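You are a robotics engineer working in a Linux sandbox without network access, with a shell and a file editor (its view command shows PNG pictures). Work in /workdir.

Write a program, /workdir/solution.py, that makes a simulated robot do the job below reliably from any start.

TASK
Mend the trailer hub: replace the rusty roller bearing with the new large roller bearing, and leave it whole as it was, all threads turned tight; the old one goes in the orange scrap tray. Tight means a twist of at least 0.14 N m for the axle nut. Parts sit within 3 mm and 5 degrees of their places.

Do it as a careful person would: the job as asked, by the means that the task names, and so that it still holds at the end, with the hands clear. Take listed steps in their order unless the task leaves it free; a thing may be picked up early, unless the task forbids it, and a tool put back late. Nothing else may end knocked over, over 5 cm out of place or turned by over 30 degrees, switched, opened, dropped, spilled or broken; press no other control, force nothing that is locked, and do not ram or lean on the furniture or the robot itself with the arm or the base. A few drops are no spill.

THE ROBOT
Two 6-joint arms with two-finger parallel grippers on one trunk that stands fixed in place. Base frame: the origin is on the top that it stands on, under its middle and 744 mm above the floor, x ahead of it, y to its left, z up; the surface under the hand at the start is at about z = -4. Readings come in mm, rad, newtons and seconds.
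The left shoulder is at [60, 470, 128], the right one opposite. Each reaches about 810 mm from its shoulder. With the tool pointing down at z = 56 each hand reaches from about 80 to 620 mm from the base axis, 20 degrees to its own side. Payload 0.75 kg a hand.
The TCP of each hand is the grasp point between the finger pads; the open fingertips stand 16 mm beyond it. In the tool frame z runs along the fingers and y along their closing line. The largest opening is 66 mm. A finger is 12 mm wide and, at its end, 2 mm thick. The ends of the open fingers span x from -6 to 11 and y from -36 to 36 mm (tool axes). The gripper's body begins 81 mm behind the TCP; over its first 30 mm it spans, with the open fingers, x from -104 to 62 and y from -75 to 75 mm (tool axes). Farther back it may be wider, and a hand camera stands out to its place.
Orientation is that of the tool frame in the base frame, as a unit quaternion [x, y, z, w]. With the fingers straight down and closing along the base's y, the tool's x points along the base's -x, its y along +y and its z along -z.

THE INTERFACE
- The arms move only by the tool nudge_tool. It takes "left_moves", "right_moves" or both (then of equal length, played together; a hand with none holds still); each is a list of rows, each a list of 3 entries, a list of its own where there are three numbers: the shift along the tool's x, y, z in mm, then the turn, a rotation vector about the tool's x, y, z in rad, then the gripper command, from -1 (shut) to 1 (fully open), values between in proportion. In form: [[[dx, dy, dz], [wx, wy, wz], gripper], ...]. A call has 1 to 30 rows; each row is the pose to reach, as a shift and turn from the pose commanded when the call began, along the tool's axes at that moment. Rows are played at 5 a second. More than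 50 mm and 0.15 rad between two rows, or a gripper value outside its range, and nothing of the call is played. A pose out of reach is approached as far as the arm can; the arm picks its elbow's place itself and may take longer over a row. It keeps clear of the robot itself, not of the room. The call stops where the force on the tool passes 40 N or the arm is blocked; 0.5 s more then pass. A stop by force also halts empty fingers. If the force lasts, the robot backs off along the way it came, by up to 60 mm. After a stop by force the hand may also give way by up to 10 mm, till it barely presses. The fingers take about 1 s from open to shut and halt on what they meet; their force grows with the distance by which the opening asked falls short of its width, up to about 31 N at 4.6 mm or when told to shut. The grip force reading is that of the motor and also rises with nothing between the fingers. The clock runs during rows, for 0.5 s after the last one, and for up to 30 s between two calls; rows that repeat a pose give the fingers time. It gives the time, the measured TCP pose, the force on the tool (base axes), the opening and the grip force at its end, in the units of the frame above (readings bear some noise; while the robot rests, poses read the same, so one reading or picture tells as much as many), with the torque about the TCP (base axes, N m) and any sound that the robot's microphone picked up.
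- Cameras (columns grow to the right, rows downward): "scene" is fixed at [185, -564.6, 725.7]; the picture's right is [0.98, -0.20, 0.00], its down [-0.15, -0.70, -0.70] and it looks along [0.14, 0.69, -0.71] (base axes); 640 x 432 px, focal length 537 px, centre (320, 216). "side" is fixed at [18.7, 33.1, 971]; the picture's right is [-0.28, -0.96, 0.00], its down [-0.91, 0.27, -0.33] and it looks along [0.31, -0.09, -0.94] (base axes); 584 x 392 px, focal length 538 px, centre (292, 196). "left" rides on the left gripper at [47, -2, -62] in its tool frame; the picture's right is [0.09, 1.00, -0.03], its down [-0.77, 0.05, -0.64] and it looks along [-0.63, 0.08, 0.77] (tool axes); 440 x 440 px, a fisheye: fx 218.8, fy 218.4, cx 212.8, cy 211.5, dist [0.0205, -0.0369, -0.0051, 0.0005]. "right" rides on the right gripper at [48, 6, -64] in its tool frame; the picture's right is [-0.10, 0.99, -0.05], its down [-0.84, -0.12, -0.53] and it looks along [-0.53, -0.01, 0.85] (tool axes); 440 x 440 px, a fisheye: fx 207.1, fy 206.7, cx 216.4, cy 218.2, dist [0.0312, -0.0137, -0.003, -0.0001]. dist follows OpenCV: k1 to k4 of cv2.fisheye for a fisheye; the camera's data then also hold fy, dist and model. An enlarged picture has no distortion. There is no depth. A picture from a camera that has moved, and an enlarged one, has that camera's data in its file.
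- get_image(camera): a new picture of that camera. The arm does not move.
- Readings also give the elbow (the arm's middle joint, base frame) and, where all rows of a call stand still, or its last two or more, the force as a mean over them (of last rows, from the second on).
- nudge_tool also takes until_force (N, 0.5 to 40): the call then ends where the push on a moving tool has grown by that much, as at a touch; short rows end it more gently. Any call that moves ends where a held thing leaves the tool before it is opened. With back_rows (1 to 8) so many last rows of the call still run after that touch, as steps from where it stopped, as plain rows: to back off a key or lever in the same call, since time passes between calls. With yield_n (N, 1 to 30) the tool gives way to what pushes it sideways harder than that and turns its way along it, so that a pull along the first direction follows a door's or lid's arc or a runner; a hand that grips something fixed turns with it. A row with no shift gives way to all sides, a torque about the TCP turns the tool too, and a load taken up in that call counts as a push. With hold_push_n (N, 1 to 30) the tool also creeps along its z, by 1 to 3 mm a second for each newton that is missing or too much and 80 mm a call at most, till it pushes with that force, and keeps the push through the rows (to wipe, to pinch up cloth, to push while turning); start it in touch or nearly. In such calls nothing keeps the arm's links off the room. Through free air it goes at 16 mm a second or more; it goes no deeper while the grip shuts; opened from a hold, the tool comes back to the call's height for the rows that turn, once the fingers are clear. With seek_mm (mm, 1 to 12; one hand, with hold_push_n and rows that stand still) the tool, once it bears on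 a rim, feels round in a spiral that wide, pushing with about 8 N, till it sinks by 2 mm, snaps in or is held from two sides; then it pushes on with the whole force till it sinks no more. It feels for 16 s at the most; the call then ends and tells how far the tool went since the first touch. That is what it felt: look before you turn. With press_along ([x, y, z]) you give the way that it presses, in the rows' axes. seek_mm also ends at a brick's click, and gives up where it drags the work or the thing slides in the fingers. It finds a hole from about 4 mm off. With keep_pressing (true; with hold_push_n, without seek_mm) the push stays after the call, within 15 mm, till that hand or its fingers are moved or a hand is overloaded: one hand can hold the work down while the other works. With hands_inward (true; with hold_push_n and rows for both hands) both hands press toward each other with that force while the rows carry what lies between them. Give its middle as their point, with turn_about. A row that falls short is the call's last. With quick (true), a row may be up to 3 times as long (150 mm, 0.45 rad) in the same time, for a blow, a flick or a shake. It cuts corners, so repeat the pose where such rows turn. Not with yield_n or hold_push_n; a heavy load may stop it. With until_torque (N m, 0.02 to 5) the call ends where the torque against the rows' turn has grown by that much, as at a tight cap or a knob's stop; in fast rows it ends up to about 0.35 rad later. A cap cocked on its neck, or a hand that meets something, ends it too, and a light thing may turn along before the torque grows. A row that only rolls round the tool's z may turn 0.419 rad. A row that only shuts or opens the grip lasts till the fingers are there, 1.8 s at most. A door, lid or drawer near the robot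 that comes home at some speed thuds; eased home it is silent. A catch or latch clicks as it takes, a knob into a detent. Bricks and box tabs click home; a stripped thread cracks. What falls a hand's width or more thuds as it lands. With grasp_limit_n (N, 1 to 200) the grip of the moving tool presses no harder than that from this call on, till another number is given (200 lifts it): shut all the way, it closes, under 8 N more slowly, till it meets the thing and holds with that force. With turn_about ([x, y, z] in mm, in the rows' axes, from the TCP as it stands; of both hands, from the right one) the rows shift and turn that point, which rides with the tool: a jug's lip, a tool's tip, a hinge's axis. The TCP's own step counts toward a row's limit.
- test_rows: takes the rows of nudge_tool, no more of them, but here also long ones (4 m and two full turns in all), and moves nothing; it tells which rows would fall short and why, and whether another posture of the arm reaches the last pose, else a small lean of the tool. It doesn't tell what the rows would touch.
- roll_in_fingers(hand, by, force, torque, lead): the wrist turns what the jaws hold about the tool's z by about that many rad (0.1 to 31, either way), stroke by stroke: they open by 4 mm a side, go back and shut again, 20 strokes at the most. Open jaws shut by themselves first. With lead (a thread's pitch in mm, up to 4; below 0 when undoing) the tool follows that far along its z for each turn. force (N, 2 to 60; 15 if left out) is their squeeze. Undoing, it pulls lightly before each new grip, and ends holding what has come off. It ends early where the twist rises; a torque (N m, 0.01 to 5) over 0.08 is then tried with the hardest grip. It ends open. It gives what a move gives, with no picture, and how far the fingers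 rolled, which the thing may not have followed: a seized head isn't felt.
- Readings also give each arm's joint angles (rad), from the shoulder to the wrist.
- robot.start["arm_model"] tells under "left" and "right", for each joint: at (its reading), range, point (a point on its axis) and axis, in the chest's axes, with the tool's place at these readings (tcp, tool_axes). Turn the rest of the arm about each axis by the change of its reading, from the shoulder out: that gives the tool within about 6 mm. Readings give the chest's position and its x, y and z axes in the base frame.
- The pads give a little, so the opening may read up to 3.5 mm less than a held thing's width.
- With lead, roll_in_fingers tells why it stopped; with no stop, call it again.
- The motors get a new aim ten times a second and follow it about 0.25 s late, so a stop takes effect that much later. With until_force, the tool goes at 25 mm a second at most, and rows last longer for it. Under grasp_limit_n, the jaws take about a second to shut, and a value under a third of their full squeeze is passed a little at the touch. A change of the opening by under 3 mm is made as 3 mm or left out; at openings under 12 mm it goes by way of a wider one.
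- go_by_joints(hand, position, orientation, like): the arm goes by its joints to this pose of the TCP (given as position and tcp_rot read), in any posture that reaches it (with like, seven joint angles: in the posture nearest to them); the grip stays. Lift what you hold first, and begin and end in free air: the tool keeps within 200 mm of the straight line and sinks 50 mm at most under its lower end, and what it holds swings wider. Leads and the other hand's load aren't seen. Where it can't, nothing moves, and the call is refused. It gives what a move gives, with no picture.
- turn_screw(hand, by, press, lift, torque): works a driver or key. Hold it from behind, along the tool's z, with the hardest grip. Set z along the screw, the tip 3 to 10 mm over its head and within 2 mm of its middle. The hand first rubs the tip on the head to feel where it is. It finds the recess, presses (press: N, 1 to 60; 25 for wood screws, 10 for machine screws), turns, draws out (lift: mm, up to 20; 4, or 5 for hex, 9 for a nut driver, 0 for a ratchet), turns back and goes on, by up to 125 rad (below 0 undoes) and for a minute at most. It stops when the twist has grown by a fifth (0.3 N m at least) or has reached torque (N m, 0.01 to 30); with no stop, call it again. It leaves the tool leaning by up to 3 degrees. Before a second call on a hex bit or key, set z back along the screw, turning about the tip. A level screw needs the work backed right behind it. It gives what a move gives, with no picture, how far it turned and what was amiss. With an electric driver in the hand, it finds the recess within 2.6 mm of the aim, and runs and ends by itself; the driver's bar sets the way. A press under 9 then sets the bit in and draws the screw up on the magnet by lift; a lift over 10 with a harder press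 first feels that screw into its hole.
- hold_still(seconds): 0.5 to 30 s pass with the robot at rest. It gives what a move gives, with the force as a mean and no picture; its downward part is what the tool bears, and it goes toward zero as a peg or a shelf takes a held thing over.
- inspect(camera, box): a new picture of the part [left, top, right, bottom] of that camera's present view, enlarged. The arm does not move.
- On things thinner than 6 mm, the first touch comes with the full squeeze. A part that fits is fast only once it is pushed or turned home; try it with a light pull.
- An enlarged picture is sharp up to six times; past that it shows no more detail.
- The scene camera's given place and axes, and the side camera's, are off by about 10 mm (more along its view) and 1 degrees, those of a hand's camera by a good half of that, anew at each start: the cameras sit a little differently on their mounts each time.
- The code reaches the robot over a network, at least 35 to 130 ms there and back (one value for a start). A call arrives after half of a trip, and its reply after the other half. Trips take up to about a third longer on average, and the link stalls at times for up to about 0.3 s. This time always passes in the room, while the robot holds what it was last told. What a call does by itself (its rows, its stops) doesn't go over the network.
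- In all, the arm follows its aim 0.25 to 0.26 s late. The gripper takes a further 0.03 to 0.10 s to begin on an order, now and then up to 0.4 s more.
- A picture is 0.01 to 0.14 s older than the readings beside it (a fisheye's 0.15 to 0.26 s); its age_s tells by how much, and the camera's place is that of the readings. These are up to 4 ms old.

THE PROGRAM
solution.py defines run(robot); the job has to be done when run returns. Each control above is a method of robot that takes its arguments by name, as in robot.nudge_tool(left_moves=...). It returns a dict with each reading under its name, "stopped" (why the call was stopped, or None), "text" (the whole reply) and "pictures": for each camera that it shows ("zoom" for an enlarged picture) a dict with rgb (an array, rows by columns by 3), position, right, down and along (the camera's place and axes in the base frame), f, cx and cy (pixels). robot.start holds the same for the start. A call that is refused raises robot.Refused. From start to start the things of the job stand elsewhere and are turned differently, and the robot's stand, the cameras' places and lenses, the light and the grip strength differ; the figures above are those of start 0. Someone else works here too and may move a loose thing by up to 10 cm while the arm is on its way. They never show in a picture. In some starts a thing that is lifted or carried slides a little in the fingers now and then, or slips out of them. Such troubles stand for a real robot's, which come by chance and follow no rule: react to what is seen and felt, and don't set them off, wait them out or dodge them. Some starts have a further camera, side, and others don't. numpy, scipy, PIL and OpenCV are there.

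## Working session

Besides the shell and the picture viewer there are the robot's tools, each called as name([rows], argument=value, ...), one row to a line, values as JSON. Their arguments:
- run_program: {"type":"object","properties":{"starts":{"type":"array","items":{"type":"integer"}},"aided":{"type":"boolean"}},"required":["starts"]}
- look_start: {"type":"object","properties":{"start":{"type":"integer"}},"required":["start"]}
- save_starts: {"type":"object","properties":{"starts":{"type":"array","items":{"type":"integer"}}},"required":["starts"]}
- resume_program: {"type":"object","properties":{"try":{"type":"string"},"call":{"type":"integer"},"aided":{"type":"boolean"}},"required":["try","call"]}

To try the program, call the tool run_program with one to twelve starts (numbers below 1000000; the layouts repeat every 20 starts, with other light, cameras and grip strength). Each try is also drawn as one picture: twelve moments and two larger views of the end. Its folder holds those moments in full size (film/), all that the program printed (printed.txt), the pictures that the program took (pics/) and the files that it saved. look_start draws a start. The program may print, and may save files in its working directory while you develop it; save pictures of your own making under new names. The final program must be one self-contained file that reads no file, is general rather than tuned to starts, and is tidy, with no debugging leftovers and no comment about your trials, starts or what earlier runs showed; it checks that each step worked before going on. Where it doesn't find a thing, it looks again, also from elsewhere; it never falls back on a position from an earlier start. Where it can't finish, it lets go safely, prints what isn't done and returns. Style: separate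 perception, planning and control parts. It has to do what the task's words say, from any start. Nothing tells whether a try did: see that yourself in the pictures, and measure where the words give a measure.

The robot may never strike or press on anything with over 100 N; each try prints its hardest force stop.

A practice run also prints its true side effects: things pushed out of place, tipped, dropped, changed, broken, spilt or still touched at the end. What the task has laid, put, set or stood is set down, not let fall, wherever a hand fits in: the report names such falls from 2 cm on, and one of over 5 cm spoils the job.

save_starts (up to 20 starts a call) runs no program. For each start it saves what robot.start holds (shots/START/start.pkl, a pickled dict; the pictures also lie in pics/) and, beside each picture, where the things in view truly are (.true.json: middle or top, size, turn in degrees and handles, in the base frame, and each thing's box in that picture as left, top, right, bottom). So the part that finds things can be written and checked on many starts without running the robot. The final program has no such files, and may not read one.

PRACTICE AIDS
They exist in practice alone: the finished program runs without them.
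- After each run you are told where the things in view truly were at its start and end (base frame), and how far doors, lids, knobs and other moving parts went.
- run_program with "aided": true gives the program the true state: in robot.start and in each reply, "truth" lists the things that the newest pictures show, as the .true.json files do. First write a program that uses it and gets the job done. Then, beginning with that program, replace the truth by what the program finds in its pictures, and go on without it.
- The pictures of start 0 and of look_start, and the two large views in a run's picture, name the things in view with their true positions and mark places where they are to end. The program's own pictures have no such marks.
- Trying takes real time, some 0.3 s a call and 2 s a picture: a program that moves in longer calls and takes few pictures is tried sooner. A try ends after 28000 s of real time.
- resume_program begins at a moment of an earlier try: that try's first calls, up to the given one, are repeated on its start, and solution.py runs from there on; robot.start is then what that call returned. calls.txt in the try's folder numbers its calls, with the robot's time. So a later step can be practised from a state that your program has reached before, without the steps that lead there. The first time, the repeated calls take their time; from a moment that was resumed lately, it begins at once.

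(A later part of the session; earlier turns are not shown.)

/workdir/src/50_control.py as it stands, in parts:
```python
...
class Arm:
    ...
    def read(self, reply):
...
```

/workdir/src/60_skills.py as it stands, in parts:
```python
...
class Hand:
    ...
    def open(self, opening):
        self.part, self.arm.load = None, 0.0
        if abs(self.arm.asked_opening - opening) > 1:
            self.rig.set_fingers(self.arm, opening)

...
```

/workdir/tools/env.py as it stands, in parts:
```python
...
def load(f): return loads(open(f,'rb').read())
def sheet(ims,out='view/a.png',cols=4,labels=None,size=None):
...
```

```bash
cd /workdir && cat tools/strip.py; ls runs/067_start10/film | tr '\n' ' '; cat > /tmp/v.py <<'E'
exec(open('tools/env.py').read())
import json
from PIL import Image
HUBS={10:(337,49),11:(330,-73),12:(335,74),13:(336,38),14:(333,-53),15:(322,71),16:(346,-39),17:(304,37),18:(306,-21),19:(328,-73)}
rows=[[],[],[],[]];L=[[],[],[],[]]
for s,xy in HUBS.items():
    fs=sorted(glob.glob(f'runs/067_start{s}/pics/*_zoom.png'),key=lambda f:int(os.path.basename(f).split('_')[0]))
    info=[]
    for f in fs:
        j=json.load(open(f[:-4]+'.json'));p=np.array(j['position']);a=np.array(j['along'])
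        t=(np.array(xy)-p[:2])@a[:2]/(a[:2]@a[:2]);q=p+t*a
        im=np.array(Image.open(f).convert('RGB'));c=im[120:320,120:320].astype(int)
        red=np.mean((c[...,0]>1.5*c[...,1])&(c[...,1]<1.25*c[...,2]))
        info.append((np.linalg.norm(q[:2]-xy)<22 and t>0,q[2],red,im,os.path.basename(f)[:-9]))
    on=[i for i in info if i[0]]
    low=[i for i in on if 10<i[1]<72 and i[2]<0.1]
    nut=[i for i in on if i[1]>90 and i[2]<0.05][-1]
    cap=[i for i in on if i[2]>0.3][-1]
    yellow=lambda im:np.mean((im[150:290,150:290,0]>1.35*im[150:290,150:290,2].astype(int))&(im[150:290,150:290,1]>0.8*im[150:290,150:290,0]))
    new=max(low,key=lambda i:yellow(i[3]))
    for k,i in enumerate((new,nut,cap,info[-1])): rows[k].append(i[3]);L[k].append(f'{s} #{i[4]}')
sheet(sum(rows,[]),cols=10,size=190,labels=sum(L,[]))
E
python3 /tmp/v.py
```

```text
import sys;sys.path.insert(0,'tools')
from env import *
R=sys.argv[1];a,b=float(sys.argv[2]),float(sys.argv[3]);step=int(sys.argv[6]) if len(sys.argv)>6 else 1
T={int(l.split()[0]):float(l.split()[1]) for l in open(f'runs/{R}/calls.txt')}
fs=sorted((int(os.path.basename(f).split('_')[0]),f) for f in glob.glob(f'runs/{R}/pics/*.png'))
fs=[(n,f) for n,f in fs if n and a<=T.get(n,0)<=b][::step]
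print(len(fs),[n for n,f in fs])
sheet([cv2.imread(f)[...,::-1] for n,f in fs],cols=int(sys.argv[4]),labels=[f'{n} {T[n]:.0f}s' for n,f in fs],size=int(sys.argv[5]))
00_0s.png 01_36s.png 02_71s.png 03_95s.png 04_157s.png 05_228s.png 06_320s.png 07_448s.png 08_621s.png 09_730s.png 10_862s.png 11_970s.png 
```

View /workdir/view/a.png

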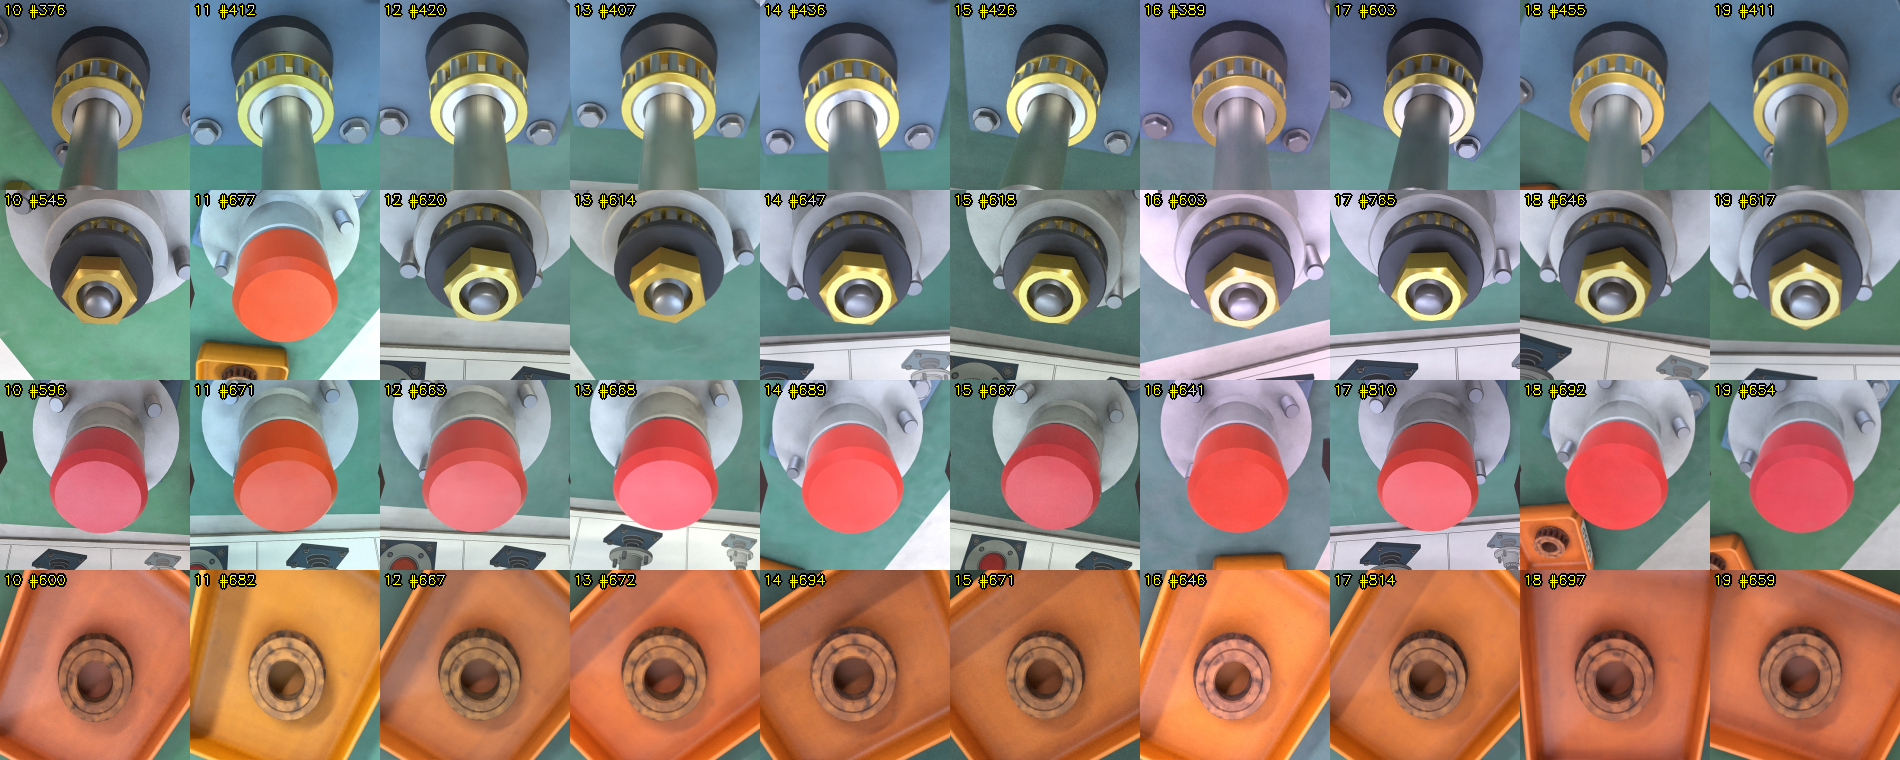

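View /workdir/runs/067_start17/film.png

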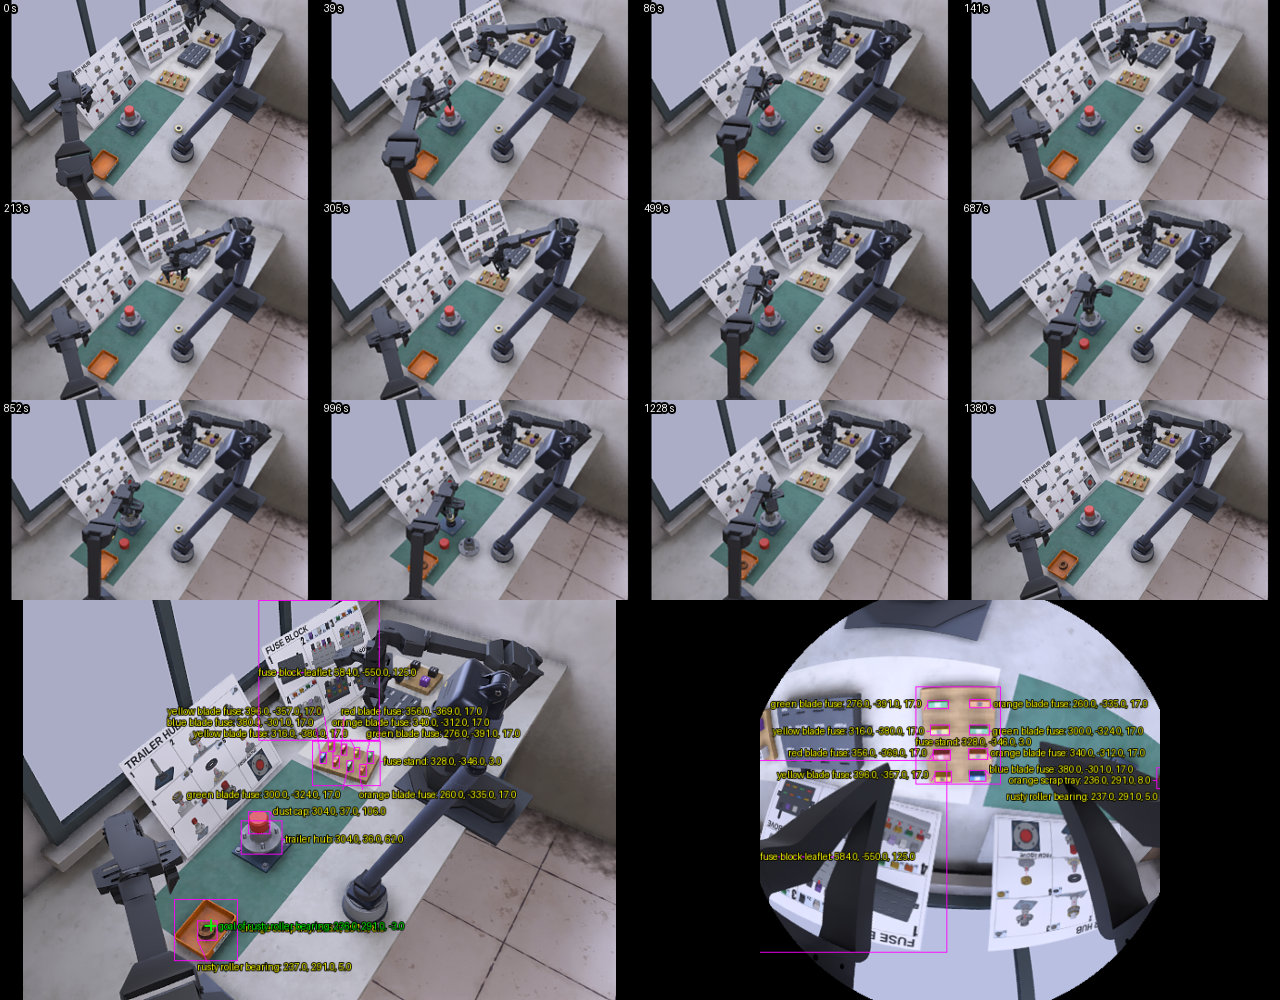

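```bash
cd /workdir && cmp solution.py final_067.py && echo SAME && wc -l solution.py && ls -d *067* */067* 2>/dev/null | head -20 && cat tools/strip.py | head -40
```

```text
SAME
2223 solution.py
final_067.py
runs/067_start10
runs/067_start11
runs/067_start12
runs/067_start13
runs/067_start14
runs/067_start15
runs/067_start16
runs/067_start17
runs/067_start18
runs/067_start19
src_bak_067
import sys;sys.path.insert(0,'tools')
from env import *
R=sys.argv[1];a,b=float(sys.argv[2]),float(sys.argv[3]);step=int(sys.argv[6]) if len(sys.argv)>6 else 1
T={int(l.split()[0]):float(l.split()[1]) for l in open(f'runs/{R}/calls.txt')}
fs=sorted((int(os.path.basename(f).split('_')[0]),f) for f in glob.glob(f'runs/{R}/pics/*.png'))
fs=[(n,f) for n,f in fs if n and a<=T.get(n,0)<=b][::step]
print(len(fs),[n for n,f in fs])
sheet([cv2.imread(f)[...,::-1] for n,f in fs],cols=int(sys.argv[4]),labels=[f'{n} {T[n]:.0f}s' for n,f in fs],size=int(sys.argv[5]))
```

```bash
cd /workdir && d=$(find . -maxdepth 3 -type d -name '067_start11' | head -1); echo $d; cat $d/printed.txt; grep -n -i -E "roll_in|inspect|get_image" $d/calls.txt | tail -40 | cut -c1-200; tail -3 $d/calls.txt | cut -c1-200
```

```text
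./runs/067_start11
The axle nut holds against 0.34 N m.
The hub is mended.
298:298 528.6 s inspect
310:310 544.1 s inspect
313:313 547.5 s get_image
319:319 561.9 s inspect
324:324 566.3 s inspect
333:333 581.1 s inspect
362:362 613.2 s inspect
365:365 617.0 s inspect
368:368 620.9 s inspect
372:372 626.5 s inspect
376:376 630.4 s inspect
392:392 659.0 s inspect
420:420 690.2 s inspect
423:423 694.1 s inspect
426:426 698.0 s inspect
429:429 705.4 s inspect
432:432 708.3 s inspect
440:440 722.9 s inspect
454:454 748.0 s inspect
457:457 751.9 s inspect
460:460 755.8 s inspect
465:465 765.2 s inspect
477:477 792.2 s inspect
488:488 818.0 s inspect
497:497 842.6 s inspect
510:510 869.9 s inspect
519:519 894.1 s inspect
538:538 922.2 s inspect
560:560 946.3 s inspect
576:576 966.1 s inspect
579:579 970.0 s inspect
582:582 973.9 s inspect
585:585 979.8 s inspect
589:589 983.2 s inspect
597:597 998.1 s inspect
617:617 1023.3 s inspect
620:620 1027.2 s inspect
623:623 1031.0 s inspect
627:627 1043.1 s get_image
628:628 1043.2 s inspect
627 1043.1 s get_image
628 1043.2 s inspect
629 1047.8 s nudge_tool
```

```bash
cd /workdir && python3 tools/strip.py 067_start11 890 1050 4 330
```

```text
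8 [526, 537, 547, 561, 570, 590, 612, 629]
```

View /workdir/view/a.png

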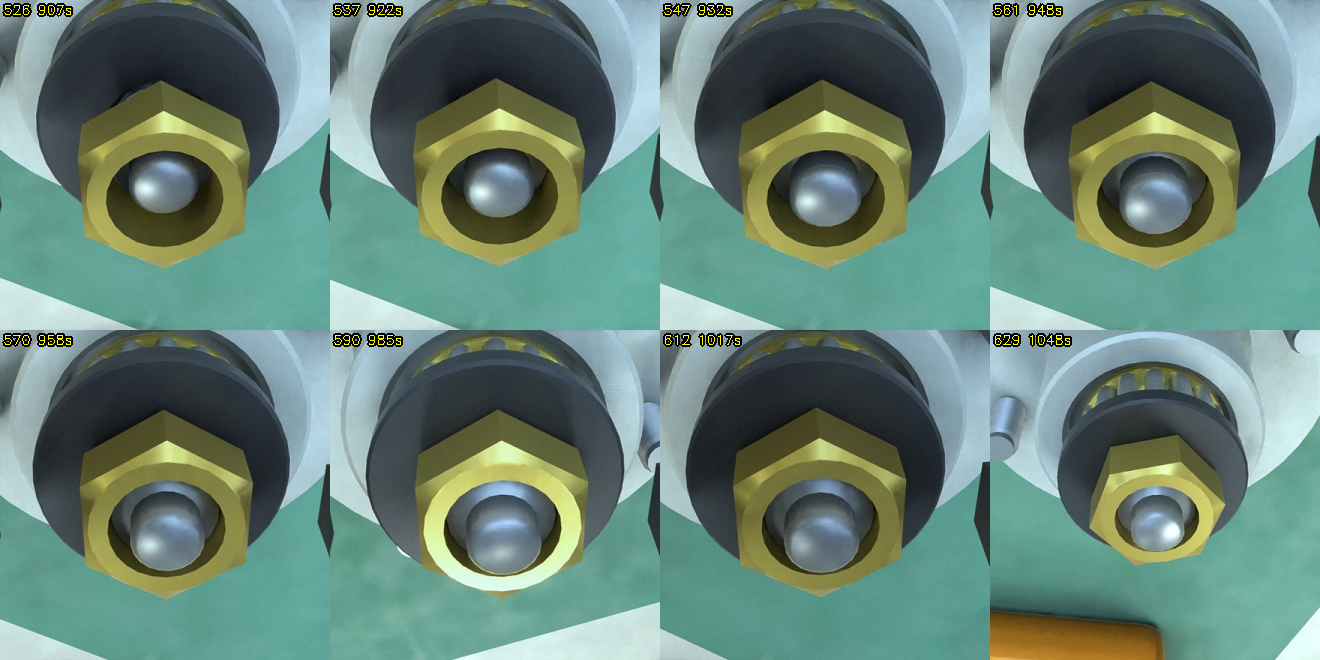

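```bash
cd /workdir && ls runs/067_start11 && ls runs/067_start11/pics/*.png | sed 's/.*\///' | sort -n | tail -12 && python3 - <<'E'
import sys;sys.path.insert(0,'tools')
from env import *
fs=sorted((int(os.path.basename(f).split('_')[0]),f) for f in glob.glob('runs/067_start11/pics/*.png'))[-8:]
sheet([cv2.imread(f)[...,::-1] for n,f in fs],cols=4,labels=[os.path.basename(f) for n,f in fs],size=330)
E
grep -n -E "DBG|DEV|open\(|truth|pickle|imwrite|np\.load|np\.save" solution.py | head; python3 -m py_compile solution.py && echo compiled; grep -H "" runs/067_start*/printed.txt | sed 's/runs\///;s/\/printed.txt//'
```

```text
calls.txt
film
film.png
pics
printed.txt
solution.py
612_zoom.png
629_zoom.png
632_zoom.png
635_zoom.png
638_zoom.png
642_zoom.png
650_zoom.png
671_zoom.png
674_zoom.png
677_zoom.png
681_left.png
682_zoom.png
1611:            self.open(opening_for(part, self.bench.scale))
1663:        self.open(FULL_OPENING)
1689:    def open(self, opening):
1698:            self.open(opening_for(part, self.bench.scale))
1711:        self.open(FULL_OPENING)
1719:        self.open(opening_for(part, self.bench.scale))
1742:        self.open(opening_for(part, self.bench.scale))
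1744:        self.open(FULL_OPENING)
1866:        self.open(opening_for(NUT, bench.scale) + 8)
2164:            hand.open(FULL_OPENING)
compiled
067_start10:The axle nut holds against 0.35 N m.
067_start10:The hub is mended.
067_start11:The axle nut holds against 0.34 N m.
067_start11:The hub is mended.
067_start12:The axle nut holds against 0.30 N m.
067_start12:The hub is mended.
067_start13:The axle nut holds against 0.30 N m.
067_start13:The hub is mended.
067_start14:The axle nut holds against 0.36 N m.
067_start14:The hub is mended.
067_start15:The axle nut holds against 0.32 N m.
067_start15:The hub is mended.
067_start16:The axle nut holds against 0.32 N m.
067_start16:The hub is mended.
067_start17:The axle nut holds against 0.42 N m.
067_start17:The hub is mended.
067_start18:Mishap: the new bearing is not where it was.
067_start18:The axle nut holds against 0.29 N m.
067_start18:The hub is mended.
067_start19:The axle nut holds against 0.31 N m.
067_start19:The hub is mended.
```

View /workdir/view/a.png

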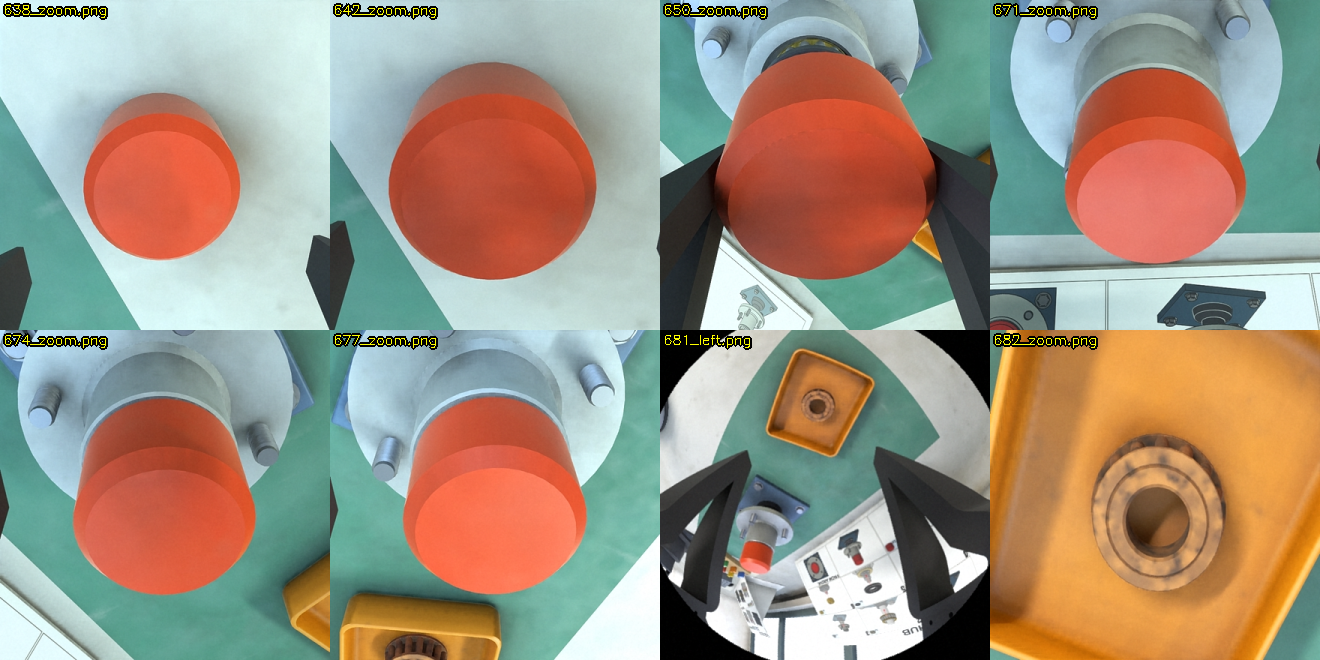

